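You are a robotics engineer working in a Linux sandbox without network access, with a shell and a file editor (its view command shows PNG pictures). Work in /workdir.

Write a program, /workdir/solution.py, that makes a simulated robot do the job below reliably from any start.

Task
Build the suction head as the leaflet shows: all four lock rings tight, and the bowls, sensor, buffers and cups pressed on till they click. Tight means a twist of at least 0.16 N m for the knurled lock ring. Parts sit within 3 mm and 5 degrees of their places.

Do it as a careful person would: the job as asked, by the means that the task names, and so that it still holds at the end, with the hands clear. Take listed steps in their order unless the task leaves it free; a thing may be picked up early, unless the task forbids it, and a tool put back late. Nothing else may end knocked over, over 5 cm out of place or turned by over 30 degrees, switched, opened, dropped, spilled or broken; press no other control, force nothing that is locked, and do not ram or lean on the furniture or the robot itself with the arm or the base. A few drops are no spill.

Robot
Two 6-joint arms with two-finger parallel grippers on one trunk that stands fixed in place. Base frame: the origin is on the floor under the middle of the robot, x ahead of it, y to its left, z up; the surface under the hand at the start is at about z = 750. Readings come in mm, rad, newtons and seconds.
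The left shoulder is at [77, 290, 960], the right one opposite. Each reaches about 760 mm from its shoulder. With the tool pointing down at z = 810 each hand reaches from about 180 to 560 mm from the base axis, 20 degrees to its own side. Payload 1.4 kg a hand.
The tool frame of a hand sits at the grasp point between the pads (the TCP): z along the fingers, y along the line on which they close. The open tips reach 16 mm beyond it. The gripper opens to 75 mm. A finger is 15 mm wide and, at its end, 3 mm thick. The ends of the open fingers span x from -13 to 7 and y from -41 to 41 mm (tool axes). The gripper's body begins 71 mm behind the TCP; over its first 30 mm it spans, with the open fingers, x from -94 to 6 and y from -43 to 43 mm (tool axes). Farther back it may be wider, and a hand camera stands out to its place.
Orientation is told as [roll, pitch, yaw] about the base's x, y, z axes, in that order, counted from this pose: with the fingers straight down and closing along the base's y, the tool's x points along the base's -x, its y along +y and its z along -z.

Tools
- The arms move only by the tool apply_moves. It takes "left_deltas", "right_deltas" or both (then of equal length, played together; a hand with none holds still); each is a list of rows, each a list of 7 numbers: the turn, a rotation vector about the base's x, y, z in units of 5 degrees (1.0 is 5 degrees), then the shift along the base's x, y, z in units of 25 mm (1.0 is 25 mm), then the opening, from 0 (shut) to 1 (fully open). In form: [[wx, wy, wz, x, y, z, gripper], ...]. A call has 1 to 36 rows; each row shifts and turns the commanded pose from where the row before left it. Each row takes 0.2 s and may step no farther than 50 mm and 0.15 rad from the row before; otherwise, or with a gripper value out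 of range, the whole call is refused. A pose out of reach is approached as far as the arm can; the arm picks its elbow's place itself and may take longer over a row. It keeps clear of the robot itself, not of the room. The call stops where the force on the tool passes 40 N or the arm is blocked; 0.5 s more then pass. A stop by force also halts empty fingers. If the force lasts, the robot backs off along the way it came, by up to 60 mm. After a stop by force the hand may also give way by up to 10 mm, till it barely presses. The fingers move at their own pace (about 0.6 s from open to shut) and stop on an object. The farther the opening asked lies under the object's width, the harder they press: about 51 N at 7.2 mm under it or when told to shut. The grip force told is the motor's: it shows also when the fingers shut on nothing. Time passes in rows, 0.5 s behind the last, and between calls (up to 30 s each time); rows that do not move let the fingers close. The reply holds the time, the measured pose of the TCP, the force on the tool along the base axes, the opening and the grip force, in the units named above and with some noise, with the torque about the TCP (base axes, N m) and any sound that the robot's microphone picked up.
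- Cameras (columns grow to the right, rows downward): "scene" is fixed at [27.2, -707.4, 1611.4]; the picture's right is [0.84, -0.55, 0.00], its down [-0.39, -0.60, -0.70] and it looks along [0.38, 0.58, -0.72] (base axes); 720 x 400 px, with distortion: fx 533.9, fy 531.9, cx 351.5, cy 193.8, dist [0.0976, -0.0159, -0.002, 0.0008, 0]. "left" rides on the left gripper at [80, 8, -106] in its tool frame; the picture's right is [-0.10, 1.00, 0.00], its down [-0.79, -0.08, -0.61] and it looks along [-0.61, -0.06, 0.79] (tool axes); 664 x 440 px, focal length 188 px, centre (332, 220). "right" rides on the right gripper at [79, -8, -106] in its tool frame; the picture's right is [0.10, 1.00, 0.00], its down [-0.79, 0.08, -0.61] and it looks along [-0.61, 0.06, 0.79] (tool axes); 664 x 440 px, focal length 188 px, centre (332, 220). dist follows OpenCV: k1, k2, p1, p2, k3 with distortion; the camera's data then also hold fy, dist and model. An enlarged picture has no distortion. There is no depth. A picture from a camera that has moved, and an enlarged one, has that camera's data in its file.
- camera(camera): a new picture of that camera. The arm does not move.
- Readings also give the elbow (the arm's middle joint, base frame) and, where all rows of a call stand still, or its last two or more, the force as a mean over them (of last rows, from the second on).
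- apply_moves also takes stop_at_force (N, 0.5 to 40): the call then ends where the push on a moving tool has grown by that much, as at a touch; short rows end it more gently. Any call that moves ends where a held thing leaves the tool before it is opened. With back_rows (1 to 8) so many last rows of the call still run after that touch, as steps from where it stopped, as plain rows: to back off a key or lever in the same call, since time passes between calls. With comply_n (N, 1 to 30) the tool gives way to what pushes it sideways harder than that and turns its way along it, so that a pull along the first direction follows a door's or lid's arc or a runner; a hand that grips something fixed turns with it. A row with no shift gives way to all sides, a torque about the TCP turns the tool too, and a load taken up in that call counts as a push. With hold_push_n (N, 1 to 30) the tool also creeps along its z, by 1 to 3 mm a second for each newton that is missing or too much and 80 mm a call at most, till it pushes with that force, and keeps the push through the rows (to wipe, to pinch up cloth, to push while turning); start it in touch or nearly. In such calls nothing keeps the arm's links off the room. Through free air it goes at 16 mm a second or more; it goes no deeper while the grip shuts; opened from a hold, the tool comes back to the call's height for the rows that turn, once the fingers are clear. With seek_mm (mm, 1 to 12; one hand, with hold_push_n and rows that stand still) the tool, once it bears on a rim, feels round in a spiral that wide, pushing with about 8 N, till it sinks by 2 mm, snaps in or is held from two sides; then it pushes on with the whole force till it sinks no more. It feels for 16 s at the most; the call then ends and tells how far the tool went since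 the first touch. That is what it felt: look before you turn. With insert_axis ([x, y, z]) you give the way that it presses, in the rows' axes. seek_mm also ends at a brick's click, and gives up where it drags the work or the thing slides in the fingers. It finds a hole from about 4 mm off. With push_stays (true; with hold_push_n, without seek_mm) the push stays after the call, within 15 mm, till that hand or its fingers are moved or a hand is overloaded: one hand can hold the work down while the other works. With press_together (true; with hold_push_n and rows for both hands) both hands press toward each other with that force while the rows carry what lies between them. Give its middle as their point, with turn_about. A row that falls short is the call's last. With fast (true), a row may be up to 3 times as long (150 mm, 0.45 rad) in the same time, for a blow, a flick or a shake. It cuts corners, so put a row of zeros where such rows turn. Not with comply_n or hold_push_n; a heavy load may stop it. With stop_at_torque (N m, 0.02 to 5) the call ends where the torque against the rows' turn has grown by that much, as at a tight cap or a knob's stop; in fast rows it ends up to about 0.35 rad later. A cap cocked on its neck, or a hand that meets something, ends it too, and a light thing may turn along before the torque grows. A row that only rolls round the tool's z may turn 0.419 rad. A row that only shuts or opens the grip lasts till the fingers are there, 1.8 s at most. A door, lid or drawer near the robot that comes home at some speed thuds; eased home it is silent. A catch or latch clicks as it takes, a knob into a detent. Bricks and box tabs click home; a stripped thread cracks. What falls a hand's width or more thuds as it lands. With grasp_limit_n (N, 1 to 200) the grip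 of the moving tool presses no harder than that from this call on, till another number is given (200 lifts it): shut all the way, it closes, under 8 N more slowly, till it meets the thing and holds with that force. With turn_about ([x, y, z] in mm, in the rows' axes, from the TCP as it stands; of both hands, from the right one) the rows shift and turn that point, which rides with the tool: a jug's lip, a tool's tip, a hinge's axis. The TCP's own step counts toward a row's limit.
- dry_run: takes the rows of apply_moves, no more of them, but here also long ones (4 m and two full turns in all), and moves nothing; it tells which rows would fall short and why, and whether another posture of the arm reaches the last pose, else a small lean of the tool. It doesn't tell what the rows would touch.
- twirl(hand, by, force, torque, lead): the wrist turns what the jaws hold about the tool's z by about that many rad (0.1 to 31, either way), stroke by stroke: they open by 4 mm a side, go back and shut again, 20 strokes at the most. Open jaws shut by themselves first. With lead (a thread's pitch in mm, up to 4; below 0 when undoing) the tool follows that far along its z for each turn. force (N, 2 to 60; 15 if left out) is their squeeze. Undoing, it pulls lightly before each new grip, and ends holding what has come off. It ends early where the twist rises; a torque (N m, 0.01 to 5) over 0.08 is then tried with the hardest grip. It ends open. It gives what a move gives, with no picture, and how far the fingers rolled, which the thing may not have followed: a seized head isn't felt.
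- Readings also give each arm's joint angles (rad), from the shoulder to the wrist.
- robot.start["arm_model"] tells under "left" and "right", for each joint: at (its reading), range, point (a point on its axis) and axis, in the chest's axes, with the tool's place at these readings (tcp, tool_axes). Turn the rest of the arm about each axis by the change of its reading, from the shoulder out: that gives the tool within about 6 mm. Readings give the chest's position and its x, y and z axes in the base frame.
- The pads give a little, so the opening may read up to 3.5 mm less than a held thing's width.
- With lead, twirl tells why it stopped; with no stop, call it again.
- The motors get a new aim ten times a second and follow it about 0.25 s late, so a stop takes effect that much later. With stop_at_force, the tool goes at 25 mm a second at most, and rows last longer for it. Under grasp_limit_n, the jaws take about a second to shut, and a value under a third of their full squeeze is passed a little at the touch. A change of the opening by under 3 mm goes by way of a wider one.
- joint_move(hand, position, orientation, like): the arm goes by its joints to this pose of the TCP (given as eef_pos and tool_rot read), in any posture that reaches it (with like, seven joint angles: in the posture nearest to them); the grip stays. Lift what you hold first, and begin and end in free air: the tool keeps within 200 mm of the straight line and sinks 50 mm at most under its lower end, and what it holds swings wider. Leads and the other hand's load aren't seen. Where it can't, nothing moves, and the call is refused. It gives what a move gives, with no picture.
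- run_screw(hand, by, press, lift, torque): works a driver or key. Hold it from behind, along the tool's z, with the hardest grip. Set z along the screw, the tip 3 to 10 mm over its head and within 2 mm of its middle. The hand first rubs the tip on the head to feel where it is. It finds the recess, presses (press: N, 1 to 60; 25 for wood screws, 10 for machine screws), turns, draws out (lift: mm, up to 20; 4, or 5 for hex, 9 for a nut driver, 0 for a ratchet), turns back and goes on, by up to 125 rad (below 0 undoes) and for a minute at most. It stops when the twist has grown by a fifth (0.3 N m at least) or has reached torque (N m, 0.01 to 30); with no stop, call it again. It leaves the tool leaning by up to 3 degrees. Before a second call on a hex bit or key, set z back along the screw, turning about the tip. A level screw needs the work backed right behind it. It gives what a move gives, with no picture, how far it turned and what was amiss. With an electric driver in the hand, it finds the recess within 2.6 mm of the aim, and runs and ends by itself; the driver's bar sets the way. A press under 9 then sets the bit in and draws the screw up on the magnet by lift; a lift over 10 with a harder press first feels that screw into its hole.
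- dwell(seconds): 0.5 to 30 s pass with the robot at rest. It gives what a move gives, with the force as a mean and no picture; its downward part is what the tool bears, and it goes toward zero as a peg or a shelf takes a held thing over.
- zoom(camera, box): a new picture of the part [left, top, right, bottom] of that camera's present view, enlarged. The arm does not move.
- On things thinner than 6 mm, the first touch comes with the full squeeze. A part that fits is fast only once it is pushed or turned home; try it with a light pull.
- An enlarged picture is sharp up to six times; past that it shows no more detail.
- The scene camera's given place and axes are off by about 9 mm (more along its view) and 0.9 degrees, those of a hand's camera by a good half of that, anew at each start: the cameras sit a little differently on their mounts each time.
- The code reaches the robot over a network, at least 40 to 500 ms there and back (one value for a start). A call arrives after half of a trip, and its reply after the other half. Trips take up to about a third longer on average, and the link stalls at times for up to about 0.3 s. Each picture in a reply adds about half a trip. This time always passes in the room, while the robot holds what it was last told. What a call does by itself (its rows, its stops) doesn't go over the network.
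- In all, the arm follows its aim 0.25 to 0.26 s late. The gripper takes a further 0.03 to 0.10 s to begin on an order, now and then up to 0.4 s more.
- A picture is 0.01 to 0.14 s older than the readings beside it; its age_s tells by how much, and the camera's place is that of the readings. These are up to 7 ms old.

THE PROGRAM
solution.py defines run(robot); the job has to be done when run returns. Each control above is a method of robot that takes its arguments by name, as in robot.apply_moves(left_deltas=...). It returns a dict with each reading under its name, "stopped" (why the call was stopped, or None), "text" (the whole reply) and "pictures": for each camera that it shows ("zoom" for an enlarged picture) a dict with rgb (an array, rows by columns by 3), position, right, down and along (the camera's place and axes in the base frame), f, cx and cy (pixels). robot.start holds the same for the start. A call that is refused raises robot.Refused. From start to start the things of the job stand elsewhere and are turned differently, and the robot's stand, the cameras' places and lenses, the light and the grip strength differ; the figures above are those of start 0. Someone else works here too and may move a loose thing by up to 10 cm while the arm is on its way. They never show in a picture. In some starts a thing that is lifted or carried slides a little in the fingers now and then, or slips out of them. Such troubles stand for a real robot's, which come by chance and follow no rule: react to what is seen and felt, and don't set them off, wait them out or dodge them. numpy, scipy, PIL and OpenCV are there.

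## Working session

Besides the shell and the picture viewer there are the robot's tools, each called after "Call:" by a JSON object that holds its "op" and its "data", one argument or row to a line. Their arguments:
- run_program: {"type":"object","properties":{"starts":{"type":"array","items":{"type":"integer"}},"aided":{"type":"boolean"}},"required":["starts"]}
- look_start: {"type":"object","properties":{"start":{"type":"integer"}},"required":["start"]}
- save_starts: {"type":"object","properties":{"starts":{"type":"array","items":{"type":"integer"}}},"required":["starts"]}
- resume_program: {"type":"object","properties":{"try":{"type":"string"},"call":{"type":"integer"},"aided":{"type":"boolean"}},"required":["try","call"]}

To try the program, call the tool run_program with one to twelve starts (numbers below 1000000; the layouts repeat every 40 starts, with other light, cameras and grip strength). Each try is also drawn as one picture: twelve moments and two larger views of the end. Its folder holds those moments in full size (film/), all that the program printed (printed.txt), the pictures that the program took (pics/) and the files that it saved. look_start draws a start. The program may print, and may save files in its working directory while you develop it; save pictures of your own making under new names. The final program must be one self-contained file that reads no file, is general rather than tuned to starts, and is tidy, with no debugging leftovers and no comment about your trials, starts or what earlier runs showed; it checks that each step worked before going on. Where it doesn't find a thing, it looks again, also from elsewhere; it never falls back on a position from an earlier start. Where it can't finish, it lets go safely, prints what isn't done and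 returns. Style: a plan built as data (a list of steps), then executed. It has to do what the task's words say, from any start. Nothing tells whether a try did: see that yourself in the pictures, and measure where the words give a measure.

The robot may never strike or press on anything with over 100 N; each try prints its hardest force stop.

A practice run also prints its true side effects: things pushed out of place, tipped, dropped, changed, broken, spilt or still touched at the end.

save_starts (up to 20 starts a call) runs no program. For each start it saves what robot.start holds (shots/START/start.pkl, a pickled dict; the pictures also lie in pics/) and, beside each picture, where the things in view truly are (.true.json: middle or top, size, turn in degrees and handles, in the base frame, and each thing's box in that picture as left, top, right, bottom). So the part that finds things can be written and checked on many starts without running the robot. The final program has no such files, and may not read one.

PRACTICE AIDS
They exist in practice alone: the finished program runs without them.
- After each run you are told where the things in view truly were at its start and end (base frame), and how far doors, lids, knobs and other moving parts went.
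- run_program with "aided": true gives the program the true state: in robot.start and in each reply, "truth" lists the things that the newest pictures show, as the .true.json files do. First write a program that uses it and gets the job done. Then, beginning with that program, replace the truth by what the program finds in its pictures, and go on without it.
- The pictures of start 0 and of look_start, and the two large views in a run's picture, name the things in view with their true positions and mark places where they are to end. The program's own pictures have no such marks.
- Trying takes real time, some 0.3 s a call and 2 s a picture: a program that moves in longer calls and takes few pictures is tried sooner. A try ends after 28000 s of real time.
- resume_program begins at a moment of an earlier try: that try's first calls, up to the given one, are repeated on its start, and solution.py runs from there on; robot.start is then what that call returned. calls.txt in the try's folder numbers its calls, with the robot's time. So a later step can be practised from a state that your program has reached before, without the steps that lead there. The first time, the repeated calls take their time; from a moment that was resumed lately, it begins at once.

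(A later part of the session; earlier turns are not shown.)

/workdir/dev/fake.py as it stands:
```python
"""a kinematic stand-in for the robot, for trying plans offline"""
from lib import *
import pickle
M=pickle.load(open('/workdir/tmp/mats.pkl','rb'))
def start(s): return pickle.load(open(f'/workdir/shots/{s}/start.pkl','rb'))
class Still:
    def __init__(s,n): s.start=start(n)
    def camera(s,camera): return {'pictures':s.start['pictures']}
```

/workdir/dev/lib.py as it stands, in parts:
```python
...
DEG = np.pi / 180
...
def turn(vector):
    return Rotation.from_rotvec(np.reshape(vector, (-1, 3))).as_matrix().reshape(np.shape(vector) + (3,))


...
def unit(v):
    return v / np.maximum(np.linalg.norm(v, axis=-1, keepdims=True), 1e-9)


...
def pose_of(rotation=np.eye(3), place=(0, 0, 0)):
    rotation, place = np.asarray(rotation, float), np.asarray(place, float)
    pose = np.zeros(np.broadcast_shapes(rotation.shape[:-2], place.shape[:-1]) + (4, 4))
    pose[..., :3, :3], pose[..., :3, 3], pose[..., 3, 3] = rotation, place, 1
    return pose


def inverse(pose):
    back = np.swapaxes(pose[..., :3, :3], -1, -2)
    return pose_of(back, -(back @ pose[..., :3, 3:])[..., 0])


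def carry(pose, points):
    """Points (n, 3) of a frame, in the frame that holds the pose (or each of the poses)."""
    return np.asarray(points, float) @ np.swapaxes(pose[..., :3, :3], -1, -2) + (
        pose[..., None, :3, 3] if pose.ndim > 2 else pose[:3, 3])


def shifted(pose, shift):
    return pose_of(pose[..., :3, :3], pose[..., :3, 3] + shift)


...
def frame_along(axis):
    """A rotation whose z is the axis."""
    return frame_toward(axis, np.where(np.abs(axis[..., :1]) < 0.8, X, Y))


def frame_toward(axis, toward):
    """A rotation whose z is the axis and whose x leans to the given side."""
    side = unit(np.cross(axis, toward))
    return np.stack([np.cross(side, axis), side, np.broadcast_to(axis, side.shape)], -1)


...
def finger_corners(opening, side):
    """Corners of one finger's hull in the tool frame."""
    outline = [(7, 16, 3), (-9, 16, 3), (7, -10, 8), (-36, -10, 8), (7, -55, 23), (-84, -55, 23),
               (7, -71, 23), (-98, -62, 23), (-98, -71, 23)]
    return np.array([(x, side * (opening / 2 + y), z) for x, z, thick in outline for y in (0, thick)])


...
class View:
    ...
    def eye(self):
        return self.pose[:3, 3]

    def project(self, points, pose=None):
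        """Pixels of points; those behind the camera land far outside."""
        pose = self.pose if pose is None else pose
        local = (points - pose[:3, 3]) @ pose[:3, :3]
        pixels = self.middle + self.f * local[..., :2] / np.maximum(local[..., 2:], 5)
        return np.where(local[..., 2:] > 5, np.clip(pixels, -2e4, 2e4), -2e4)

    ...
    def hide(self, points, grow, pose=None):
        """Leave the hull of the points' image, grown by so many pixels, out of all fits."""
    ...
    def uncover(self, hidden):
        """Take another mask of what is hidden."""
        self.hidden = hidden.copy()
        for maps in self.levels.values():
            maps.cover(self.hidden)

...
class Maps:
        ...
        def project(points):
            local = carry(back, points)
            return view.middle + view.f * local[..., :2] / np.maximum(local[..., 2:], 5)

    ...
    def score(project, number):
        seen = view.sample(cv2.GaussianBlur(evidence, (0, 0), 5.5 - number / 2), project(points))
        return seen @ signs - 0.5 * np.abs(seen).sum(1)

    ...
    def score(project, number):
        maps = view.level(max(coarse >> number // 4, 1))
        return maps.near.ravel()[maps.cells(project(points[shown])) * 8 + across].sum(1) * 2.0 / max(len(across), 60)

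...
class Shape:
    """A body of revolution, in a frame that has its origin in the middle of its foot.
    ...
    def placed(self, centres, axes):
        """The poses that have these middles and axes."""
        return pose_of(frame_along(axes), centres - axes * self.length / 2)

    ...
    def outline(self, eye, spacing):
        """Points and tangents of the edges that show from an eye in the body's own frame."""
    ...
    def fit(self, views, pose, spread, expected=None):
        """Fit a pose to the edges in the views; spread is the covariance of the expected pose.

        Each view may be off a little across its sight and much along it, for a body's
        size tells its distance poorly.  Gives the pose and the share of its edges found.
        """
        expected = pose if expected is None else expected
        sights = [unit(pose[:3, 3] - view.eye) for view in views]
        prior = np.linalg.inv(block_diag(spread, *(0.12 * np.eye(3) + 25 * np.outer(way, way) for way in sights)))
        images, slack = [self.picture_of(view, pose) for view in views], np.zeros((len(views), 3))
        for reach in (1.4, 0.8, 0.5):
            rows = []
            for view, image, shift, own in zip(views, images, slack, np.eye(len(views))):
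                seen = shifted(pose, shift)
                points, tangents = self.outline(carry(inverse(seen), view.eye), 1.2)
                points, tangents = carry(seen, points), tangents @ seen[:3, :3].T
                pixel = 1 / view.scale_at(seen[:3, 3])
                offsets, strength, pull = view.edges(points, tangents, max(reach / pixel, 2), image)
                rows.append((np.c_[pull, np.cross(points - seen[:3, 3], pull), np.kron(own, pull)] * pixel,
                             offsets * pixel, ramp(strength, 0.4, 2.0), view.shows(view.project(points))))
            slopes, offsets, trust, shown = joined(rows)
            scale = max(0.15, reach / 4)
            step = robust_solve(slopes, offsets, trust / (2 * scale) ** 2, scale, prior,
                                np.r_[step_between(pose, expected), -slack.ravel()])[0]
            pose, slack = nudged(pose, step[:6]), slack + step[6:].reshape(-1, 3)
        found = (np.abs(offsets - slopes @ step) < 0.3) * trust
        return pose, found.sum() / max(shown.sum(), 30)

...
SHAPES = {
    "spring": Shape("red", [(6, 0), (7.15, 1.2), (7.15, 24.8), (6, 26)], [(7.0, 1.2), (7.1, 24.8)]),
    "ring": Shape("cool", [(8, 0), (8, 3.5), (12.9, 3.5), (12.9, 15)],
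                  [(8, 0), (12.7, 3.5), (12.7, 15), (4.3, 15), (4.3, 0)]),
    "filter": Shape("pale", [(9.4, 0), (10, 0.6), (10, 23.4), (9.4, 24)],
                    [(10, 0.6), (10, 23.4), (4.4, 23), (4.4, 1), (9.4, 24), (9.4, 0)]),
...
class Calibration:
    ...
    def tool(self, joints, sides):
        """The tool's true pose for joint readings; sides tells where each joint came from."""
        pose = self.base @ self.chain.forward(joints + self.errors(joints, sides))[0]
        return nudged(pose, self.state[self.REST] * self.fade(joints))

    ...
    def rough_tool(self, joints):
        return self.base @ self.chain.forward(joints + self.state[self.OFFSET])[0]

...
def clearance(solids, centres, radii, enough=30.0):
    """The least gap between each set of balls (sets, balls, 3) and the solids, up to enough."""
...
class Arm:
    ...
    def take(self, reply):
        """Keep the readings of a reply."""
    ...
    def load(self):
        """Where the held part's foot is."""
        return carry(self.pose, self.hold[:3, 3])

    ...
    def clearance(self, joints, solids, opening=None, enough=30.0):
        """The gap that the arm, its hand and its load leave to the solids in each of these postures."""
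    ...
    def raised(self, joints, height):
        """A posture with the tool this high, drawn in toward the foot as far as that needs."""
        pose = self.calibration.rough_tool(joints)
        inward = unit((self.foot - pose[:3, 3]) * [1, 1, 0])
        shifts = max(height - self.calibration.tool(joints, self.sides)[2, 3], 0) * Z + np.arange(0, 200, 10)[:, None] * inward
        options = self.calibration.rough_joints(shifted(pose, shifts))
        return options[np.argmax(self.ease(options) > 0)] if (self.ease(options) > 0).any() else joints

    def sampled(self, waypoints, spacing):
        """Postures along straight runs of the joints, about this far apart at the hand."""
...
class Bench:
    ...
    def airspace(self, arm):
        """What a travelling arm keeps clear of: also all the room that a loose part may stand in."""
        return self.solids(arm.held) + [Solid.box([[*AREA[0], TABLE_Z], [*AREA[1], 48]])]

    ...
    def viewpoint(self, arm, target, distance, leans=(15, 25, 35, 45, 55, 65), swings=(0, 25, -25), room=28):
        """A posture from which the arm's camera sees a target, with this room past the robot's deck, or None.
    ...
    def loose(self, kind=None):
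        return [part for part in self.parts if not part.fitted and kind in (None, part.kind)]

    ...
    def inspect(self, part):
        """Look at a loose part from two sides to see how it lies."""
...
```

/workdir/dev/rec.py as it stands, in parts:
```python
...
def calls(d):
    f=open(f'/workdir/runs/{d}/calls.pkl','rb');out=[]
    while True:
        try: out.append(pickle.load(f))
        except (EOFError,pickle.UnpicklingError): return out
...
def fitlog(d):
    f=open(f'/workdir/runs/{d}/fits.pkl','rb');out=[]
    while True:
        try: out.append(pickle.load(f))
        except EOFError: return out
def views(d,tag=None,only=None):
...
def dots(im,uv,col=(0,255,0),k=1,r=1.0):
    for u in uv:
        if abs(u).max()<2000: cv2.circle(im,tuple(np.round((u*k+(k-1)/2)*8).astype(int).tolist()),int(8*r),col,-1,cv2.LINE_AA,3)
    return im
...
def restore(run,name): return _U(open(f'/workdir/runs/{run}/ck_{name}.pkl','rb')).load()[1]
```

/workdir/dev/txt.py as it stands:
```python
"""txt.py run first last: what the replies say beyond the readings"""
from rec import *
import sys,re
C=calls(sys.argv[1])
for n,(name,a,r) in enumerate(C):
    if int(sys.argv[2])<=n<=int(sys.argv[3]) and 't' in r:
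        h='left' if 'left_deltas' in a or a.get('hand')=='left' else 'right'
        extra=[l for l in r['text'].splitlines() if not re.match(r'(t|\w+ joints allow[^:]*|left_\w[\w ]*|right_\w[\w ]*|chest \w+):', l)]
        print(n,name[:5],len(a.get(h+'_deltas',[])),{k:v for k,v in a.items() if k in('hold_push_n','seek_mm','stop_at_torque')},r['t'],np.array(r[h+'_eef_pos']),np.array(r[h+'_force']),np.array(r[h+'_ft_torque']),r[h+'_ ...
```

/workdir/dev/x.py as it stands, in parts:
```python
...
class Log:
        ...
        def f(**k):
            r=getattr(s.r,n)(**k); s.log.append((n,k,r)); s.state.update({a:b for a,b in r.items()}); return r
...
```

View /workdir/tmp/a.png

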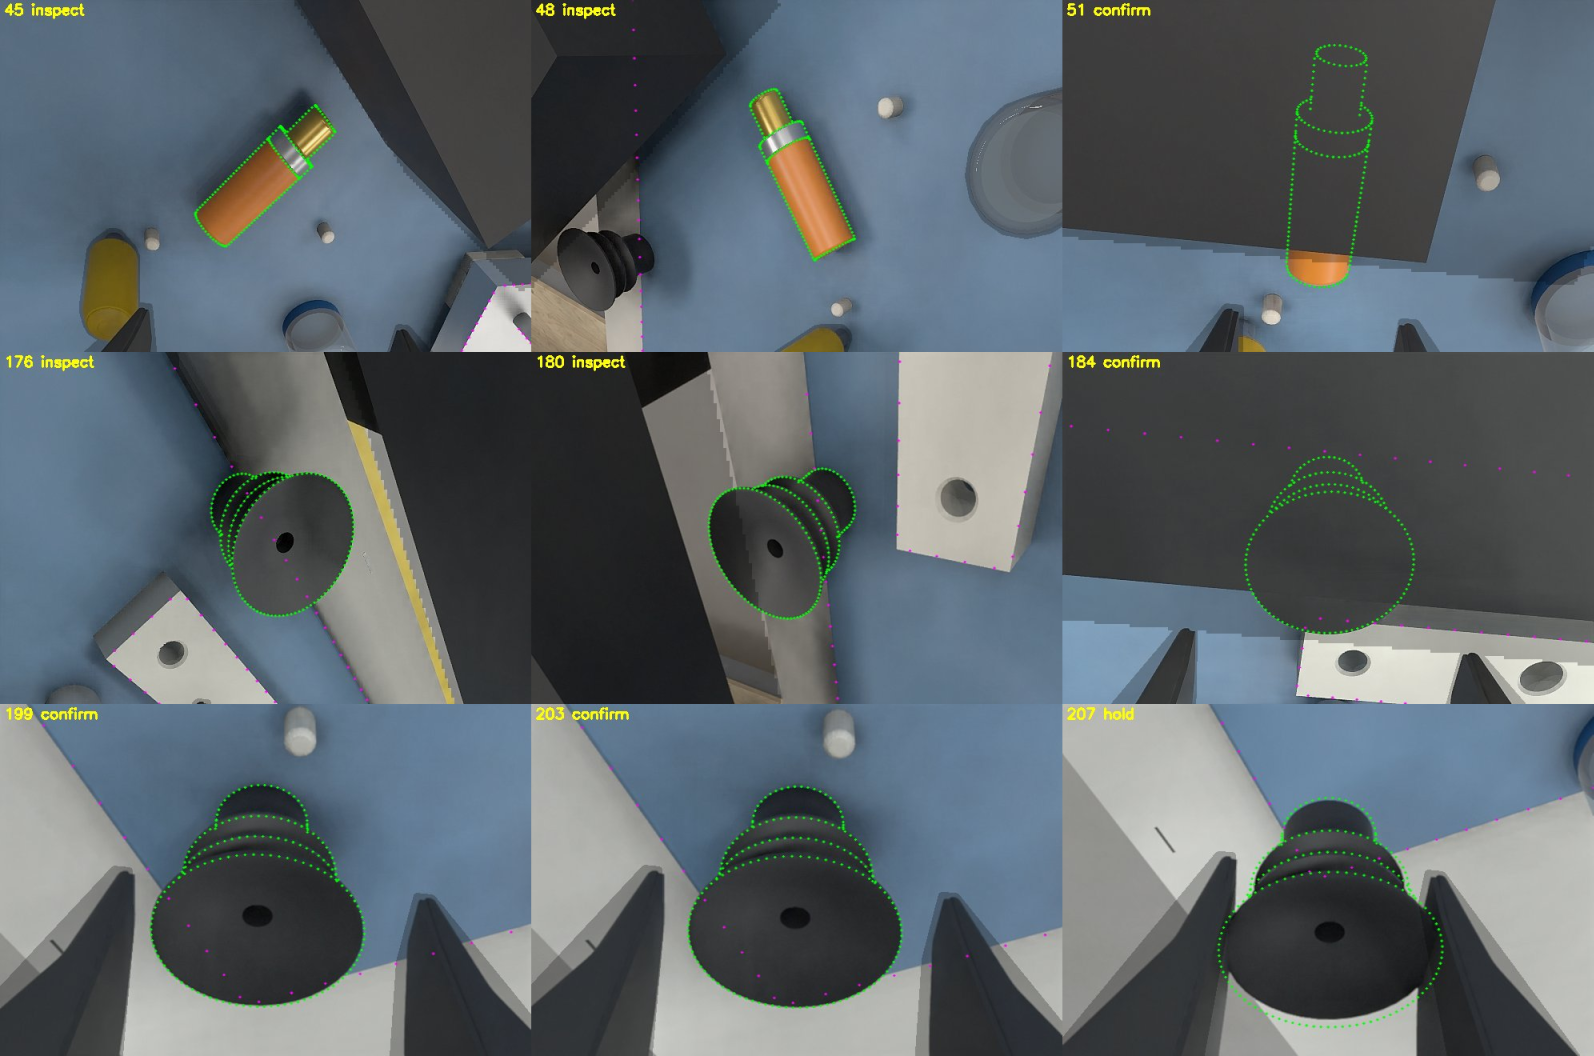

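```bash
cd /workdir/dev && cat > sw.py <<'E'
"""free swing fit of held parts"""
from rec import *
import sys,io,contextlib
d=sys.argv[1];want=set(map(int,sys.argv[2].split(',')))
F=fitlog(d);V={v.n:v for v in views(d,only={n for f in F if f[0] in('hold','confirm') for n in f[2]})};ref=None;I=[]
for tag,kind,ns,P in F:
    if tag!='hold': last=(ns[0],P); ref=None; continue
    v=V.pop(ns[0]);S=SHAPES[kind];tool=v.pose@inverse(v.mount)
    if ref is None:
        h=inverse(V[last[0]].tool)@last[1];ref=pose_of(frame_along(unit(h[:3,2]*[1,0,1])),h[:3,3]*[1,0,1])
    if v.n not in want: continue
    v.uncover(0*v.hidden)
    for side in (-1,1): v.hide(np.maximum(finger_corners(v.width,side),[0,-100,-100]),3,v.mount)
    pose=tool@ref;best=[]
    for sw in range(-24,25,4):
        down, aside = (s.ravel() for s in np.meshgrid(np.arange(-12, 16, 0.5), np.arange(-6, 6.1, 0.5)))
        R, pad = turn(sw * DEG * tool[:3, 1]), carry(tool, 10 * Z)
        across = unit(np.cross(tool[:3, 1], Z));slides = down[:, None] * np.cross(tool[:3, 1], across) + aside[:, None] * across
        ax=R@pose[:3,2];C=pad+R@(carry(pose,S.middle)-pad)+slides
        sc=S.score([v],C[None],ax[None])[0];b=np.argmax(sc);E=S.placed(C[b],ax)
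        frame = np.kron(np.eye(2), frame_toward(E[:3, 2], tool[:3, 1]))
        Q,share=S.fit([v],E,frame @ np.diag([0.6, 0.5, 1.5, 0.015, 0.012, 0.012]) ** 2 @ frame.T)
        z=np.argmin(np.hypot(down,aside))
        print(v.n,sw,'score %.2f at %.1f %.1f (pure %.2f) share %.2f'%(sc[b],down[b],aside[b],sc[z],share));best.append((share+sc[b],Q))
    Q=max(best,key=lambda b:b[0])[1]
    I.append(dots((v.rgb*(1-.3*(v.hidden[...,None]>0))).astype(np.uint8)[...,::-1].copy(),v.project(carry(Q,S.outline(carry(inverse(Q),v.eye),1.5)[0]))))
cv2.imwrite('/workdir/tmp/a.png',np.hstack(I))
E
python sw.py 020_start3 207,215; python txt.py 020_start3 203 208
```

```text
207 -24 score 0.57 at -8.5 -2.0 (pure 0.12) share 0.46
207 -20 score 0.59 at -11.5 -5.0 (pure 0.16) share 0.30
207 -16 score 0.58 at -9.0 -2.5 (pure 0.24) share 0.53
207 -12 score 0.63 at -10.0 -2.0 (pure 0.26) share 0.43
207 -8 score 0.73 at -0.5 6.0 (pure 0.18) share 0.48
207 -4 score 0.75 at -7.0 1.5 (pure 0.20) share 0.77
207 0 score 0.81 at -9.0 0.5 (pure 0.18) share 0.93
207 4 score 0.76 at -11.5 -0.5 (pure 0.15) share 0.54
207 8 score 0.70 at -6.0 5.0 (pure 0.11) share 0.58
207 12 score 0.63 at -12.0 1.0 (pure 0.14) share 0.42
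207 16 score 0.59 at -10.5 3.0 (pure 0.13) share 0.30
207 20 score 0.45 at -11.0 4.0 (pure 0.16) share 0.25
207 24 score 0.35 at -10.5 6.0 (pure 0.14) share 0.28
215 -24 score 0.56 at -1.0 6.0 (pure 0.14) share 0.34
215 -20 score 0.61 at -7.0 -0.5 (pure 0.18) share 0.49
215 -16 score 0.58 at -6.5 1.0 (pure 0.26) share 0.46
215 -12 score 0.58 at -10.0 -2.0 (pure 0.18) share 0.51
215 -8 score 0.69 at -4.5 3.0 (pure 0.07) share 0.53
215 -4 score 0.73 at -4.5 5.0 (pure 0.10) share 0.88
215 0 score 0.79 at -5.0 5.0 (pure 0.09) share 0.70
215 4 score 0.72 at -5.0 5.5 (pure 0.10) share 0.51
215 8 score 0.65 at -6.0 6.0 (pure 0.08) share 0.45
215 12 score 0.57 at -7.5 6.0 (pure 0.10) share 0.36
215 16 score 0.51 at -7.5 6.0 (pure 0.10) share 0.31
215 20 score 0.37 at -11.5 3.5 (pure 0.12) share 0.38
215 24 score 0.32 at -10.5 6.0 (pure 0.13) share 0.28
204 apply 1 {} 273.9 [ 474.2 -566.4  800.2] [-6.6  3.7 -0.2] [-0.05 -0.02 -0.03] 37.9 
205 apply 5 {} 275.6 [ 473.9 -565.7  819.7] [-0.4  0.1 -1.4] [-0.06 -0.05 -0.01] 38.1 
206 apply 3 {} 276.8 [ 472.7 -565.2  862.2] [-1.9  1.8 -3.4] [-0.05 -0.06 -0.03] 38.1 
208 apply 20 {} 281.8 [405.5 -97.7 897.6] [ 0.  -0.8  1.1] [-0.03  0.02  0.02] 38.1 
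```

View /workdir/tmp/a.png

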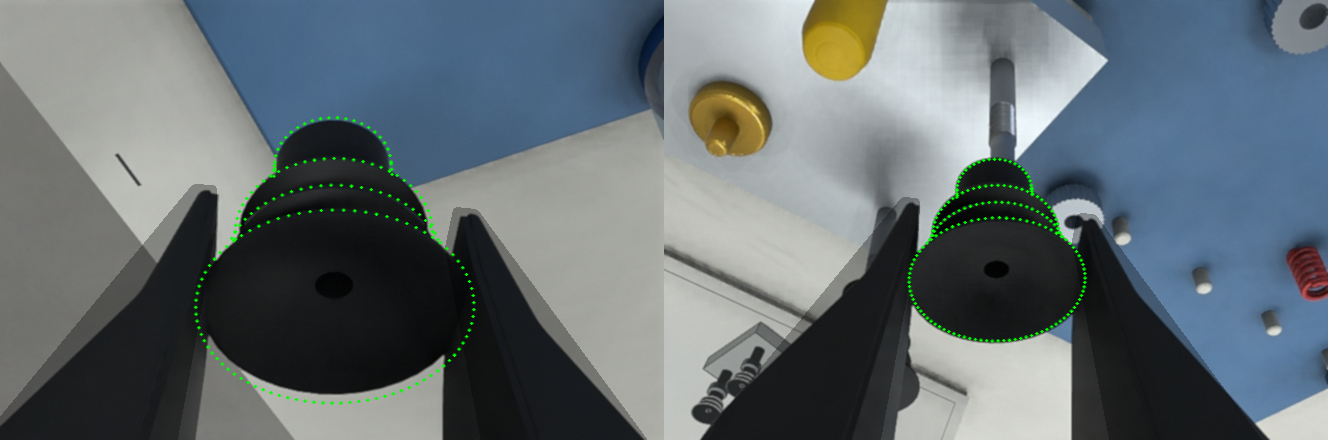

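```bash
cd /workdir/dev && cat > dep.py <<'E'
"""depth by size of held parts"""
from rec import *
import sys,io,contextlib,inspect,textwrap,lib,collections
src=textwrap.dedent(inspect.getsource(Shape.fit)).replace('return pose, found.sum()','return shifted(pose,slack[0]), found.sum()').replace('25 * np.outer','100 * np.outer').replace('(1.4, 0.8, 0.5)','(1.4, 1.0, 0.8, 0.5)')
ns_={};exec(src,lib.__dict__,ns_);Shape.fit2=ns_['fit']
R=collections.defaultdict(list)
for d in sys.argv[1:]:
  F=fitlog(d);ref=None;C=calls(d);V={v.n:v for v in views(d,only={n for f in F if f[0] in('hold','confirm') for n in f[2]})}
  for tag,kind,ns,P in F:
    if tag!='hold':
        if tag=='confirm':
            last=(V[ns[0]],P); ref=None
        continue
    v=V.pop(ns[0]);S=SHAPES[kind];tool=v.pose@inverse(v.mount)
    if ref is None:
        h=inverse(last[0].tool)@last[1];ref=pose_of(frame_along(unit(h[:3,2]*[1,0,1])),h[:3,3]*[1,0,1])
        Q,sh=S.fit2([last[0]],last[1],np.diag([.5,.5,.5,.01,.01,.01])**2);s0=unit(carry(last[1],S.middle)-last[0].eye)
        row=[(Q[:3,3]-last[1][:3,3])@s0];R[kind].append((d,v.n,row));first=True
    v.uncover(0*v.hidden)
    for side in (-1,1): v.hide(np.maximum(finger_corners(v.width,side),[0,-100,-100]),3,v.mount)
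    E=tool@ref;frame = np.kron(np.eye(2), frame_toward(P[:3, 2], tool[:3, 1]))
    Q,sh=S.fit2([v],P,frame @ np.diag([0.4, 0.5, 1.5, 0.015, 0.012, 0.012]) ** 2 @ frame.T)
    s=unit(carry(E,S.middle)-v.eye);m=carry(Q,S.middle)-carry(E,S.middle)
    if first: row.append(m@np.cross(tool[:3,1],s));first=False
    row.append(m@s)
  del V,C
for k in R:
    print(k)
    for d,n,row in R[k]: print('  ',d[2:].replace('start',''),n,'ground %.1f across %.1f |'%tuple(row[:2]),np.round(row[2:7],1))
E
python dep.py 018_start3 018_start7 018_start5 020_start3 020_start0 020_start8 020_start5 2>&1 | cut -c1-120
```

```text
spring
   8_3 53 ground 11.0 across -1.1 | [-2.4  1.   0.2]
   8_3 78 ground 9.1 across 0.4 | [8.7 7.8 8.6 8. ]
   8_3 112 ground 5.4 across 0.8 | [2.9 7.3 8.4]
   8_3 145 ground 0.0 across 0.2 | [7.3 9.  5.8]
   8_7 55 ground 2.4 across -0.9 | [3.9 2.6 2.5]
   8_7 81 ground 8.1 across 0.6 | [ 1.8 -0.  -3.2]
   8_7 112 ground 0.6 across 0.3 | [5.1 1.2 1.3 1.6]
   8_7 157 ground -0.8 across -1.4 | [-0.3  1.8  1.6]
   8_7 185 ground 2.9 across -0.2 | [2. 1. 1.]
   8_5 56 ground 5.1 across -0.1 | [7.8 8.  7.3]
   8_5 83 ground 9.2 across 0.1 | [7.3 7.8 7. ]
   8_5 112 ground 1.1 across -0.7 | [1.  0.7 0.4]
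   8_5 144 ground 6.1 across -0.1 | [6.9 3.9 4.4]
ring
   8_3 170 ground -0.8 across -0.3 | [1.  1.9 2.7]
   8_3 243 ground -0.4 across -0.7 | [0.2 2.9 3.6]
   8_3 317 ground 0.0 across 4.3 | [3.2 3.2 3.  3.6]
   8_3 405 ground -0.9 across -1.3 | [2.2 4.  1.6]
   8_7 212 ground -0.2 across -0.5 | [3.3 3.  3.2]
   8_7 288 ground -0.2 across -0.4 | [2.  1.2 2.9 3.3]
   8_7 365 ground -0.4 across -0.2 | [2.  2.  2.2]
   8_7 441 ground 0.7 across -0.0 | [1.6 3.2 3.5]
   8_5 171 ground -1.1 across -0.4 | [1.1 1.5 1.4]
   8_5 246 ground -0.3 across -0.6 | [-0.8  2.2  3.1]
   8_5 326 ground -0.3 across -1.0 | [0.9 1.9 2.1 3.2]
filter
   8_3 481 ground -0.5 across 0.2 | [-0.5 -0.6 -0.6 -0.7]
   8_3 517 ground 1.7 across 0.2 | [-1.9 -1.6 -0.9 -1.2 -0.8]
   8_7 524 ground -0.5 across -1.2 | [-1.2 -1.1 -1.2]
   8_7 559 ground -0.3 across -0.7 | [-1.1 -1.1 -1.2]
bowl
   8_3 548 ground 0.1 across -0.4 | [-0.5 -0.2 -0. ]
   8_3 581 ground 1.1 across -0.1 | [1.8 2.3 2.2 2.2]
   8_7 582 ground 0.0 across -0.3 | [ 0.1 -0.   0.1 -0. ]
   8_7 613 ground 0.9 across -0.4 | [-0.8 -0.1 -0.1  0. ]
sensor
   8_3 618 ground 2.0 across -2.3 | [-3.5 -1.5 -2.  -1.9 -2.5]
   8_3 784 ground 1.6 across 0.6 | [-0.2  0.1  0.2 -0.1  0. ]
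   8_3 840 ground 1.1 across -2.4 | [-5.6 -3.1 -3.6 -3.9 -3.1]
   8_3 1012 ground -1.4 across -0.1 | [-0.4  0.1 -0.8 -0.6 -2. ]
   8_3 1062 ground 0.5 across -2.3 | [ 0.2 -0.9 -2.2 -2.2 -3.7]
   8_3 1231 ground -1.3 across -0.3 | [-0.9 -0.3 -1.  -1.2 -2.2]
   0_3 54 ground 1.5 across -0.4 | [1.7 1.8 2.1]
   0_0 60 ground 0.6 across -0.9 | [ 0.6 -0.6 -0.2]
   0_8 60 ground 1.0 across -0.1 | [1.4 1.8 1.8]
   0_5 53 ground 0.6 across -0.8 | [-0.1 -0.9 -0.8 -0.8]
buffer
   0_3 82 ground 1.4 across -0.0 | [1.2 1.7 1.3]
   0_3 115 ground -0.0 across -0.5 | [-0.5 -0.3 -0.4]
   0_0 89 ground 0.6 across -1.6 | [-0.6 -0.8 -0.8]
   0_0 119 ground 0.3 across -0.1 | [-0.2 -0.1 -0.1 -0.1]
   0_8 88 ground 0.9 across -0.1 | [0.2 0.5 0.5 0.5]
   0_8 128 ground 0.4 across -0.9 | [-0.2 -0.2 -0.1 -0.2]
   0_5 83 ground 0.5 across -1.1 | [-0.2 -0.   0.1]
   0_5 111 ground 0.5 across -0.9 | [-0.2 -0.2 -0.1 -0.1]
cup
   0_3 142 ground 0.1 across 0.1 | [0.1 0.7 0.5]
   0_3 172 ground 0.0 across -0.4 | [-0.2  0.2  0.6]
   0_3 207 ground 0.3 across -6.2 | [-1.5 -1.1 -2.5 -1.2 -1.2]
   0_0 151 ground -0.4 across -0.3 | [-0.5 -0.1 -0.2]
   0_0 184 ground -0.1 across -0.6 | [-0.3 -0.2 -0.2 -0.3]
   0_0 231 ground -0.1 across 0.4 | [-0.4  0.1  0.1]
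   0_0 270 ground 1.6 across 0.3 | [1.4 1.2 1.2]
   0_8 161 ground 0.5 across -0.3 | [0.1 0.7 0.5]
   0_8 190 ground -0.1 across -0.2 | [-0.3 -0.  -0.1]
   0_8 227 ground -0.0 across -1.5 | [-1.  -0.8 -0.9]
   0_8 294 ground -0.4 across -0.8 | [-0.6 -0.5 -0.4 -0.4]
   0_5 145 ground -0.3 across -0.4 | [-0.   0.2  0.1  0.   0. ]
   0_5 239 ground 0.2 across 0.1 | [-0.6 -0.6 -0.6]
   0_5 275 ground -0.1 across -0.5 | [-0.2 -0.3 -0.2]
   0_5 361 ground -0.3 across -0.5 | [-0.6 -0.6 -0.6]
```

```bash
cd /workdir/dev && sed -n '/STEP 22/,$p' ../runs/020_start3/dev.txt | cut -c1-170 | head -12; python txt.py 020_start3 249 262; cat > rt.py <<'E'
from rec import *
import sys
b,k=restore('020_start3','22');C=calls('020_start3')
for p in b.loose('cup'): print(p.middle,p.axis,p.plain)
part=b.loose('cup')[0];arm=b.arms[1]
arm.take(C[255][2]);print('reading',arm.reading,arm.pose[:3,3],arm.foot)
for side in (1,-1):
  for dist in (180,240):
    g=b.viewpoint(arm,part.middle,dist,leans=(35, 25, 45, 15, 55), swings=side * np.array([50, 70, 30, 100, 130, 10]))
    print(side,dist,g, None if g is None else arm.calibration.rough_tool(g)[:3,3])
    if g is None: continue
    S=b.airspace(arm)
    for h in (None,70,110,150,190,240):
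        w=[arm.reading,g]
        if h: w[1:1]=arm.raised(w[0],h),arm.raised(g,h)
        p=arm.sampled(w,25);print(h,arm.clearance(p,S).round(0),arm.clearance(p,[]).min())
E
python rt.py
```

```text
STEP 22 press on the cup at (-38.0, -95.0) t 338.4
press on the cup at (-38.0, -95.0): no free way for the arm
TROUBLE 255
press on the cup at (-38.0, -95.0): no free way for the arm
TROUBLE 261
press on the cup at (-38.0, -95.0): no free way for the arm
TROUBLE 268
press on the cup at (-38.0, -95.0): no free way for the arm
TROUBLE 275
press on the cup at (-38.0, -95.0): no free way for the arm
TROUBLE 282
press on the cup at (-38.0, -95.0): no free way for the arm
249 apply 12 {} 332.4 [402.1 -98.1 872.1] [-0.2 -0.7 10.5] [0.01 0.07 0.03] 38.1 heard: snap
250 apply 2 {} 333.5 [402.8 -98.7 873.8] [ 0.3 -0.4  2.1] [ 0.   -0.03  0.02] 38.1 
251 apply 2 {} 334.6 [403.1 -99.  873.9] [3.9 2.1 2.1] [-0.03  0.04  0.  ] 38.1 
252 apply 1 {} 336.0 [402.9 -98.7 873.9] [-0.2  0.  -0.6] [ 0.02 -0.02 -0.01] 47.9 
253 apply 4 {} 337.5 [403.3 -99.  896.6] [-1.3  0.  -3.7] [ 0.01 -0.03 -0.04] 47.9 
254 apply 1 {} 338.4 [403.  -99.3 902.8] [ 0.2  0.7 -2.4] [ 0.01 -0.07 -0.03] 47.9 
256 apply 1 {} 339.8 [403.1 -99.3 902.8] [ 0.1 -0.1 -2.7] [ 0.06 -0.04 -0.01] 47.9 
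257 apply 2 {} 340.8 [404.8 -98.3 902.6] [2.3 1.7 1.5] [-0.02  0.04 -0.03] 47.9 
258 apply 4 {} 342.3 [405.6 -97.8 918.5] [-0.6 -0.3 -2.3] [ 0.01 -0.03  0.01] 47.9 
259 apply 35 {} 350.2 [ 147.6 -474.8  761.9] [0.8 3.1 2. ] [ 0.04 -0.05  0.02] 47.9 
262 apply 1 {} 351.7 [ 147.5 -474.8  761.9] [0.4 1.6 2.6] [ 0.03 -0.01  0.01] 47.9 
[-218.85 -234.85    2.78] [-0.96  0.01  0.27] FalseTraceback (most recent call last):
  File "/workdir/dev/rt.py", line 6, in <module>
    arm.take(C[255][2]);print('reading',arm.reading,arm.pose[:3,3],arm.foot)
    ~~~~~~~~^^^^^^^^^^^
  File "/workdir/dev/lib.py", line 1202, in take
    rotation = Rotation.from_euler("xyz", reply[self.hand + "_tool_rot"]).as_matrix() @ TOOL_DOWN
                                          ~~~~~^^^^^^^^^^^^^^^^^^^^^^^^^
KeyError: 'right_tool_rot'
```

```bash
cd /workdir/dev && sed -i 's/C\[255\]/C[int(sys.argv[1])]/' rt.py && python rt.py 254 && python rt.py 259
```

```text
[-218.85 -234.85    2.78] [-0.96  0.01  0.27] False
reading [ 0.52  0.5   1.49  0.96  1.55 -0.01] [-41.66  92.73 139.26] [-379.59 -105.22  157.09]
1 180 [-1.72  1.02  1.99  1.11  1.09  1.17] [-289.16 -275.36    5.34]
None [ 14.   7.   1.   3.  19.  15.  13.   6.   2.   1.  -3.  -4.  -9. -10.  -3.  -7. -11. -14. -18. -21. -24. -27. -30. -30. -30. -30. -31. -33. -33. -33. -38. -43. -48. -48. -42. -35. -32. -33. -31.
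 -23. -14.  -7.  -2.   3.  10.  16.] 14.986104161387917
70 [ 14.   9.   4.   4.  20.  23.  23.  18.  15.  11.  -0.   8.   8.   1.   0.  14.  16.  14.  12.  11.   9.   8.   6.   5.   3.   2.   0.  -1.  -2.  -3.  -4.  -5.  -5.  -9. -12. -13. -12. -10.  -9.
  -8.  -8.  -4.  -1.   3.   7.   8.  10.  10.  16.] 5.088050438296875
110 [14. 10.  6.  6. 21. 28. 29. 25. 23. 15.  8. 13. 19.  8.  7. 17. 30. 30. 30. 30. 30. 30. 29. 28. 27. 27. 26. 26. 26. 26. 26. 26. 26. 23. 21. 19. 16. 12. 10.  9. 10. 11. 14. 17. 19. 22. 11. 13. 13.
 11. 16.] 8.975581635836349
150 [14. 24. 21. 18. 19. 30. 30. 30. 30. 30. 25. 27. 30. 28. 27. 30. 30. 30. 30. 30. 30. 30. 30. 30. 30. 30. 30. 30. 30. 30. 30. 30. 27. 26. 26. 27. 29. 30. 27. 23. 21. 20. 21. 22. 24. 25. 27. 19. 19.
  1.  2.  6.  8. 16.] 0.8236261377223926
190 [ 14.  30.  30.  30.  30.  30.  30.  30.  30.  30.  30.  30.  25.  14.   9.   9.   4.  -2.   7.  19.  14.   9.   5.   1.  -4.  -8. -13. -17. -22. -26. -30. -30. -32. -32. -33. -38. -43. -40. -35.
 -32. -33. -31. -24. -15.  -8.  -3.   3.  10.  16.] 15.64026378366148
240 [ 14.  30.  30.  30.  30.  30.  30.  30.  30.  30.  30.  30.  30.  30.  30.  30.  30.  30.  24.  23.  27.  29.  30.  30.  30.  25.  19.  13.   7.   1.  -4. -10. -15. -20. -25. -29. -32. -32. -35.
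 -41. -32. -32. -32. -30. -25. -15.  -9.  -2.   3.  10.  16.] 15.719910291281307
1 240 [-1.09  0.83  1.44  1.44  1.16 -0.43] [-207.53 -328.96   93.38]
None [14.  9. 11. 30. 30. 21.  9. 14. 12. 15. 30. 30. 29. 27. 24. 22. 21. 19. 18. 17. 16. 15.] 30.0
70 [14.  9. 11. 30. 30. 21.  9. 14. 12. 15. 30. 30. 29. 27. 24. 22. 21. 19. 18. 17. 16. 15.] 30.0
110 [14. 10. 12. 30. 30. 24. 15. 20. 18. 20. 30. 30. 30. 30. 30. 30. 30. 30. 30. 30. 30. 30. 15.] 30.0
150 [14. 24. 22. 24. 30. 30. 30. 30. 30. 30. 30. 30. 30. 30. 30. 30. 30. 30. 30. 30. 30. 30. 30. 30. 30. 30. 15.] 30.0
190 [14. 30. 30. 30. 30. 30. 30. 30. 30. 30. 30. 30. 30. 30. 30. 30. 30. 30. 30. 30. 30. 28. 24. 21. 18. 15.] 30.0
240 [14. 30. 30. 30. 30. 30. 30. 30. 30. 30. 30. 30. 30. 30. 30. 30. 30. 30. 30. 30. 30. 30. 30. 30. 30. 25. 20. 15.] 30.0
-1 180 [-0.74 -0.04  2.44  0.52  1.66  0.5 ] [-204.69 -257.59   79.43]
None [14. 12. 11. 24. 30. 30. 30. 25. 23. 26. 19. 23. 30. 30. 30. 30. 30. 30. 30. 26. 22. 18. 13.] 30.0
70 [14. 12. 11. 24. 30. 30. 30. 25. 23. 26. 19. 23. 30. 30. 30. 30. 30. 30. 30. 26. 22. 18. 13.] 30.0
110 [14. 14. 15. 27. 30. 30. 30. 30. 30. 30. 30. 30. 30. 30. 30. 30. 30. 30. 30. 30. 30. 30. 30. 29. 13.] 30.0
150 [14. 24. 27. 29. 30. 30. 30. 30. 30. 30. 30. 30. 30. 30. 30. 30. 30. 30. 30. 30. 30. 30. 30. 30. 30. 30. 13.] 30.0
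190 [14. 30. 30. 30. 30. 30. 30. 30. 30. 30. 30. 30. 30. 30. 30. 30. 30. 30. 30. 30. 30. 30. 30. 30. 30. 30. 30. 30. 30. 30. 13.] 30.0
240 [14. 30. 30. 30. 30. 30. 30. 30. 30. 30. 30. 30. 30. 30. 30. 30. 30. 30. 30. 30. 30. 30. 30. 30. 30. 30. 30. 30. 30. 30. 30. 30. 30. 30. 13.] 30.0
-1 240 [0.12 0.38 2.09 0.98 2.13 0.25] [-164.47 -159.08   94.96]
None [14.  5.  2. 18. 28. 24. 28. 29. 25. 22. 19. 18. 17.] 30.0
70 [14.  5.  2. 18. 28. 24. 28. 29. 25. 22. 19. 18. 17.] 30.0
110 [14.  6.  6. 22. 30. 30. 30. 30. 30. 30. 30. 30. 30. 17.] 30.0
150 [14. 24. 20. 19. 30. 30. 30. 30. 30. 30. 30. 30. 30. 30. 30. 30. 17.] 30.0
190 [14. 30. 30. 30. 30. 30. 30. 30. 30. 30. 30. 30. 30. 30. 30. 30. 30. 30. 30. 17.] 30.0
240 [14. 30. 30. 30. 30. 30. 30. 30. 30. 30. 30. 30. 30. 30. 30. 30. 30. 30. 24. 17.] 30.0
[-218.85 -234.85    2.78] [-0.96  0.01  0.27] False
reading [-1.72  1.03  1.98  1.11  1.1   1.18] [-289.44 -276.73   -0.49] [-379.59 -105.22  157.09]
1 180 [-1.72  1.02  1.99  1.11  1.09  1.17] [-289.16 -275.36    5.34]
None [18. 16.] 15.719910291281307
70 [18. 12. 12. 10.  8. 10. 10. 16.] 8.29297326984937
110 [18. 13. 15. 15. 13. 23. 22. 11. 13. 13. 11. 16.] 11.225514264121728
150 [18.  9.  6.  1.  0. 18. 14. 24. 27. 19. 19.  1.  2.  6.  8. 16.] 0.3555011553474756
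190 [18. 16.] 15.719910291281307
240 [18. 16.] 15.719910291281307
1 240 [-1.09  0.83  1.44  1.44  1.16 -0.43] [-207.53 -328.96   93.38]
None [ 18.  14.  10.   7.   3.   0.  -3.  -6.  -9. -12. -15. -18. -18. -19. -19. -18. -18. -13.  -8.  -2.   1.  -3.  -1.  -1.   3.   6.   9.  12.  15.] 18.685449657647062
70 [18. 12. 12. 10. 12. 12. 12. 12. 11. 10.  9. 10. 11. 12. 12. 11.  9.  8. 12. 15. 18. 22. 21. 18. 18. 15. 15. 16. 15. 15. 15. 15.] 9.965842567478319
110 [18. 13. 15. 15. 13. 23. 24. 24. 25. 25. 26. 26. 27. 29. 30. 30. 30. 30. 30. 30. 30. 30. 30. 30. 30. 30. 30. 30. 30. 30. 30. 30. 30. 30. 15.] 13.032314595622175
150 [18.  9.  6.  1.  0. 18. 14. 24. 26. 29. 30. 30. 30. 30. 30. 30. 30. 30. 30. 30. 30. 30. 30. 30. 30. 30. 30. 30. 30. 30. 30. 30. 30. 30. 30. 30. 30. 30. 30. 15.] 0.3555011553474756
190 [ 18.  14.  10.   7.   3.   0.  -3.  -6.  -9. -12. -15. -18. -18. -19. -19. -18. -18. -13.  -8.  -2.   1.  -3.  -1.  -1.   3.   6.   9.  12.  15.] 18.685449657647062
240 [ 18.  14.  10.   7.   3.   0.  -3.  -6.  -9. -12. -15. -18. -18. -19. -19. -18. -18. -13.  -8.  -2.   1.  -3.  -1.  -1.   3.   6.   9.  12.  15.] 18.685449657647062
-1 180 [-0.74 -0.04  2.44  0.52  1.66  0.5 ] [-204.69 -257.59   79.43]
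None [ 18.  14.  10.   6.   3.   0.  -3.  -6.  -9. -12. -15. -18. -21. -24. -26. -28. -28. -26. -22. -18. -14. -10.  -6.  -3.   1.   5.   9.  13.] 0.8779712753762965
70 [ 18.  12.  12.  10.   6.   2.  -1.  -4.  -6.  -8.  -9. -10. -10. -10.  -9.  -8. -10. -10.  -9.  -8.  -7.  -6.  -4.  -2.  -0.   2.   3.   5.   7.  10.  13.] -10.020160638480093
110 [18. 13. 15. 15. 13. 23. 19. 15. 11.  8.  5.  1. -2. -4. -7. -9. -9. -9. -7. -5. -4. -2.  0.  3.  6.  9. 14. 19. 24. 30. 30. 30. 30. 29. 13.] -8.958822225413588
150 [18.  9.  6.  1.  0. 18. 14. 24. 22. 19. 17. 15. 13. 11.  9.  8.  7.  7.  7.  8. 11. 14. 13. 12. 12. 13. 15. 16. 18. 22. 29. 30. 30. 30. 30. 30. 30. 13.] 0.3555011553474756
190 [ 18.  14.  10.   7.   3.  -0.  -4.  -8. -11. -11.  -8.  -4.   4.  11.  19.  27.  30.  30.  30.  30.  30.  30.  30.  30.  30.  30.  30.  30.  30.  30.  30.  30.  13.] 14.993356573484675
240 [18. 14. 10.  7.  3. -0. -4. -9. -9. -6.  2. 12. 21. 30. 30. 30. 30. 30. 30. 30. 30. 30. 30. 30. 30. 30. 30. 30. 30. 30. 30. 30. 30. 30. 13.] 17.755631242018097
-1 240 [0.12 0.38 2.09 0.98 2.13 0.25] [-164.47 -159.08   94.96]
None [ 18.  13.   9.   5.   1.  -2.  -6. -14. -21. -26. -28. -29. -31. -33. -36. -41. -37. -34. -33. -32. -33. -32. -31. -30. -30. -30. -30. -30. -27. -24. -20. -17. -13.  -9.  -5.  -1.   3.   8.  12.
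  17.] -8.429772020811022
70 [ 18.  12.  12.  10.   4.  -1.  -6. -11. -13. -16. -17. -18. -18. -19. -20. -20. -19. -18. -16. -14. -14. -14. -15. -15. -15. -15. -14. -13. -12. -12. -10.  -9.  -8.  -6.  -4.  -2.   0.   2.   5.
   8.  11.  14.  17.] -19.678576807439512
110 [ 18.  13.  15.  15.  13.  23.  19.  16.  13.  11.   9.   6.   4.   2.   0.  -2.  -4.  -6.  -7.  -9. -10. -11. -12. -11.  -9.  -7.  -5.  -3.  -0.   3.   6.  10.  13.  14.  14.  15.  17.  18.  20.
  22.  24.  26.  28.  30.  30.  17.] -11.544714018123347
150 [18.  9.  6.  1.  0. 18. 14. 24. 22. 20. 18. 17. 15. 14. 13. 12. 11.  9.  8.  7.  6.  5.  4.  4.  4.  5.  7. 10. 13. 17. 19. 22. 24. 24. 26. 30. 30. 30. 30. 30. 30. 30. 30. 30. 30. 30. 30. 30. 30.
 17.] 0.3555011553474756
190 [ 18.  13.   7.   3.  -1.  -4.  -8. -15. -19. -21. -22. -23. -24. -23. -25. -22. -19. -15. -10.  -6.  -1.   4.   9.  14.  19.  24.  30.  30.  30.  30.  30.  30.  30.  30.  30.  30.  30.  30.  30.
  30.  30.  30.  30.  17.] -7.25160941058456
240 [ 18.  13.   9.   5.   1.  -2.  -6. -14. -21. -26. -28. -29. -31. -33. -36. -41. -37. -34. -33. -32. -33. -32. -31. -30. -30. -30. -30. -30. -27. -24. -20. -17. -13.  -9.  -5.  -1.   3.   8.  12.
  17.] -8.429772020811022
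```

```bash
cd /workdir && ls shots | tr '\n' ' '; ls shots/3 shots/3/pics 2>/dev/null; python - <<'E'
import json,glob
for s in range(20):
    T={}
    for f in glob.glob(f'/workdir/shots/{s}/**/*.true.json',recursive=True):
        j=json.load(open(f)); j=j if isinstance(j,list) else j.get('things',j)
        for t in j:
            if 'middle' in t: T[(t['name'],tuple(round(x) for x in t['middle']))]=t
    H={'coil spring':13,'air filter':12,'knurled lock ring':7.5,'suction cup':18,'filter bowl':18.5,'buffer peg':28}
    o=[]
    for (n,m),t in T.items():
        h=H.get(n,30 if 'sens' in n else None)
        if h and min(abs(m[2]-h-762),abs(m[2]-h-750))>1.1: o.append((n.split()[-1],m))
    print(s,len(T),o)
E
free -m
```

```text
0 1 10 11 12 13 14 15 16 17 18 19 2 3 4 5 6 7 8 9 shots/3:
pics
start.pkl

shots/3/pics:
000_left.json
000_left.png
000_left.true.json
000_right.json
000_right.png
000_right.true.json
000_scene.json
000_scene.png
000_scene.true.json
0 0 []
1 0 []
2 0 []
3 0 []
4 0 []
5 0 []
6 0 []
7 0 []
8 0 []
9 0 []
10 0 []
11 0 []
12 0 []
13 0 []
14 0 []
15 0 []
16 0 []
17 0 []
18 0 []
19 0 []
               total        used        free      shared  buff/cache   available
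Mem:            3984         323        3217          13         676        3661
Swap:              0           0           0
```

```bash
cd /workdir && head -c 600 shots/3/pics/000_scene.true.json; echo; cat dev/findt.py; cat dev/plant.py; cat dev/replay.py | head -40
```

```text
{"time_s": 0.0, "things": [{"name": "coil spring", "centre": [412.0, 85.0, 775.0], "size": [15.0, 15.0, 26.0], "yaw": -96.0, "tilt": 0, "foot_top_z": [762.0, 788.0], "box": [320, 252, 327, 266]}, {"name": "coil spring", "centre": [231.0, 55.0, 763.0], "size": [15.0, 15.0, 26.0], "yaw": -137.0, "tilt": 0, "foot_top_z": [750.0, 776.0], "box": [412, 259, 420, 272]}, {"name": "coil spring", "centre": [314.0, 59.0, 775.0], "size": [15.0, 15.0, 26.0], "yaw": 38.0, "tilt": 0, "foot_top_z": [762.0, 788.0], "box": [371, 251, 378, 263]}, {"name": "coil spring", "centre": [360.0, -145.0, 775.0], "size": 
from prof import *
import sys,json,time
M=pickle.load(open('/workdir/tmp/mats.pkl','rb'))
for d in sys.argv[1:]:
    V=views(d,'tile');t=time.time();L=leaflet_solid([v for v in views(d,'wide') if v.eye[2]>220][:8]);F=find_parts(V,COUNTS,[],L);s=int(d.split('start')[1])%40
    print(d,len(V),'found',len(F),{k:n-sum(p.kind==k for p in F) for k,n in COUNTS.items() if n-sum(p.kind==k for p in F)},'%.1f s'%(time.time()-t))
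    T=json.load(open(f'/workdir/shots/{s}/pics/000_scene.true.json'))['things']
    for t in T:
        p=carry(inverse(M[s]),t['centre']);c=[f for f in F if f.kind==NAMES[t['name']] and np.linalg.norm(f.middle-p)<25]
        if not c or t['tilt']>5: print('  ',t['name'],p,t['tilt'],'MISSED' if not c else np.degrees(np.arccos(c[0].pose[2,2])))
from fake import *
from prof import NAMES
import json,sys,time,io,contextlib
np.set_printoptions(precision=0,suppress=True,linewidth=200)
SITES={'spring':[(*s,PLATE_Z,80) for s in STEMS],'ring':[(*s,PLATE_Z+47,35) for s in STEMS],'cup':[(*s,PLATE_Z+52,30) for s in STEMS],'filter':[(*s,PLATE_Z+6,30) for s in SEATS],'bowl':[(*s,PLATE_Z,45) for s in SEATS],'buffer':[(*s,PLATE_Z-14,30) for s in BUFFER_HOLES]}
Arm.find_fingers=lambda s:0;Bench.look=lambda *a:0
def bench(s):
    b=Bench(Still(s));g=np.random.default_rng(s)
    for a in b.arms: a.calibration.nominal_base=inverse(M[s])
    b.leaflet=Solid.box([[-8,-220,0],[150,220,310]],pose_of(turn(28*DEG*Y),[135,30,-12]))
    for t in json.load(open(f'/workdir/shots/{s}/pics/000_scene.true.json'))['things']:
        k=NAMES[t['name']];c=carry(inverse(M[s]),t['centre']);S=SHAPES[k];ax=Z
        if t['tilt']>5:
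            out=np.pi if c[0]<-190 else np.pi/2 if c[1]>380 else 0
            ax=np.cos(t['tilt']*DEG)*Z+np.sin(t['tilt']*DEG)*level(out+g.normal()*.2)
            if c[0]<-190: c[0]=min(c[0],-200-S.length/2-2)
        b.parts.append(Part(k,S.placed(S.resting(c[None,None],ax[None])[0,0],ax)))
    return b
def tilt(h): return round(np.degrees(np.arctan2(-h[0,2],-h[2,2])))
if __name__=='__main__':
  for s in map(int,sys.argv[1:]):
    b=bench(s);o=[];t=time.time();n={}
    for p in b.parts:
        i=n[p.kind]=n.get(p.kind,-1)+1;x,y,z,rise=SITES[p.kind][i];goal=Stop(b,p,pose_of(place=[x,y,z]),rise,4)
        try:
            m=plan_move(b,p,goal);o.append('%s%s:%s%d%s'%(p.kind[:2],'*'*int(p.axis[2]<.99),m.arm.hand[0],tilt(m.hold),'' if m.end is goal else '>S' if m.end.pose[2,2]>.99 else '>L'))
        except Trouble: o.append(p.kind[:2]+'*'*int(p.axis[2]<.99)+':NONE'+str(p.middle)+str(np.isfinite(goal.costs).any()))
    print(s,' '.join(o),'%.0fs'%(time.time()-t),flush=True)
from rec import *
import sys
def replay(d,verbose=False):
    C=calls(d);st=dict(C[0][2]);st['pictures']={c:shot(C[0][2],c) for c in st['pictures']}
    class R: start=st
    mat=find_mat(st['pictures'].values());A={h:Arm(R,h,mat) for h in('left','right')};V=views(d)
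    for v in V:
        v.share=v.chi=v.doubt=0;v.step=np.zeros(6);v.searched=False
        v.located=A[v.hand].calibration.locate(v,v.reading,v.sides);v.levels={}
        v.mount=A[v.hand].calibration.mount;v.tool=A[v.hand].calibration.tool(v.reading,v.sides)
        if verbose: print(v.n,v.hand,v.tag,v.located,'S'*v.searched,'%.2f chi %.0f doubt %.1f'%(v.share,v.chi,v.doubt),v.step*[1,1,1,57,57,57])
    return V,A
if __name__=='__main__':
    for d in sys.argv[2:]:
        V,A=replay(d,sys.argv[1]=='v')
        for tag in('wide','tile','plate'):
            W=[v for v in V if v.tag==tag]
            print(d,tag,'loc %d/%d'%(sum(v.located for v in W),len(W)),'searched',sum(v.searched for v in W),'share',np.percentile([v.share for v in W],[0,10,50]),'chi',np.percentile([v.chi for v in W],[50,90,100]),'step',np.percentile([np.linalg.norm(v.step[:3]) for v in W],[50,90,100]))
        old=pickle.load(open(f'/workdir/runs/{d}/views.pkl','rb'))
        for o,v in zip(old,V): o.update(pose=v.pose,located=v.located,mount=v.mount,tool=v.tool)
        pickle.dump(old,open(f'/workdir/runs/{d}/views.pkl','wb'))
```

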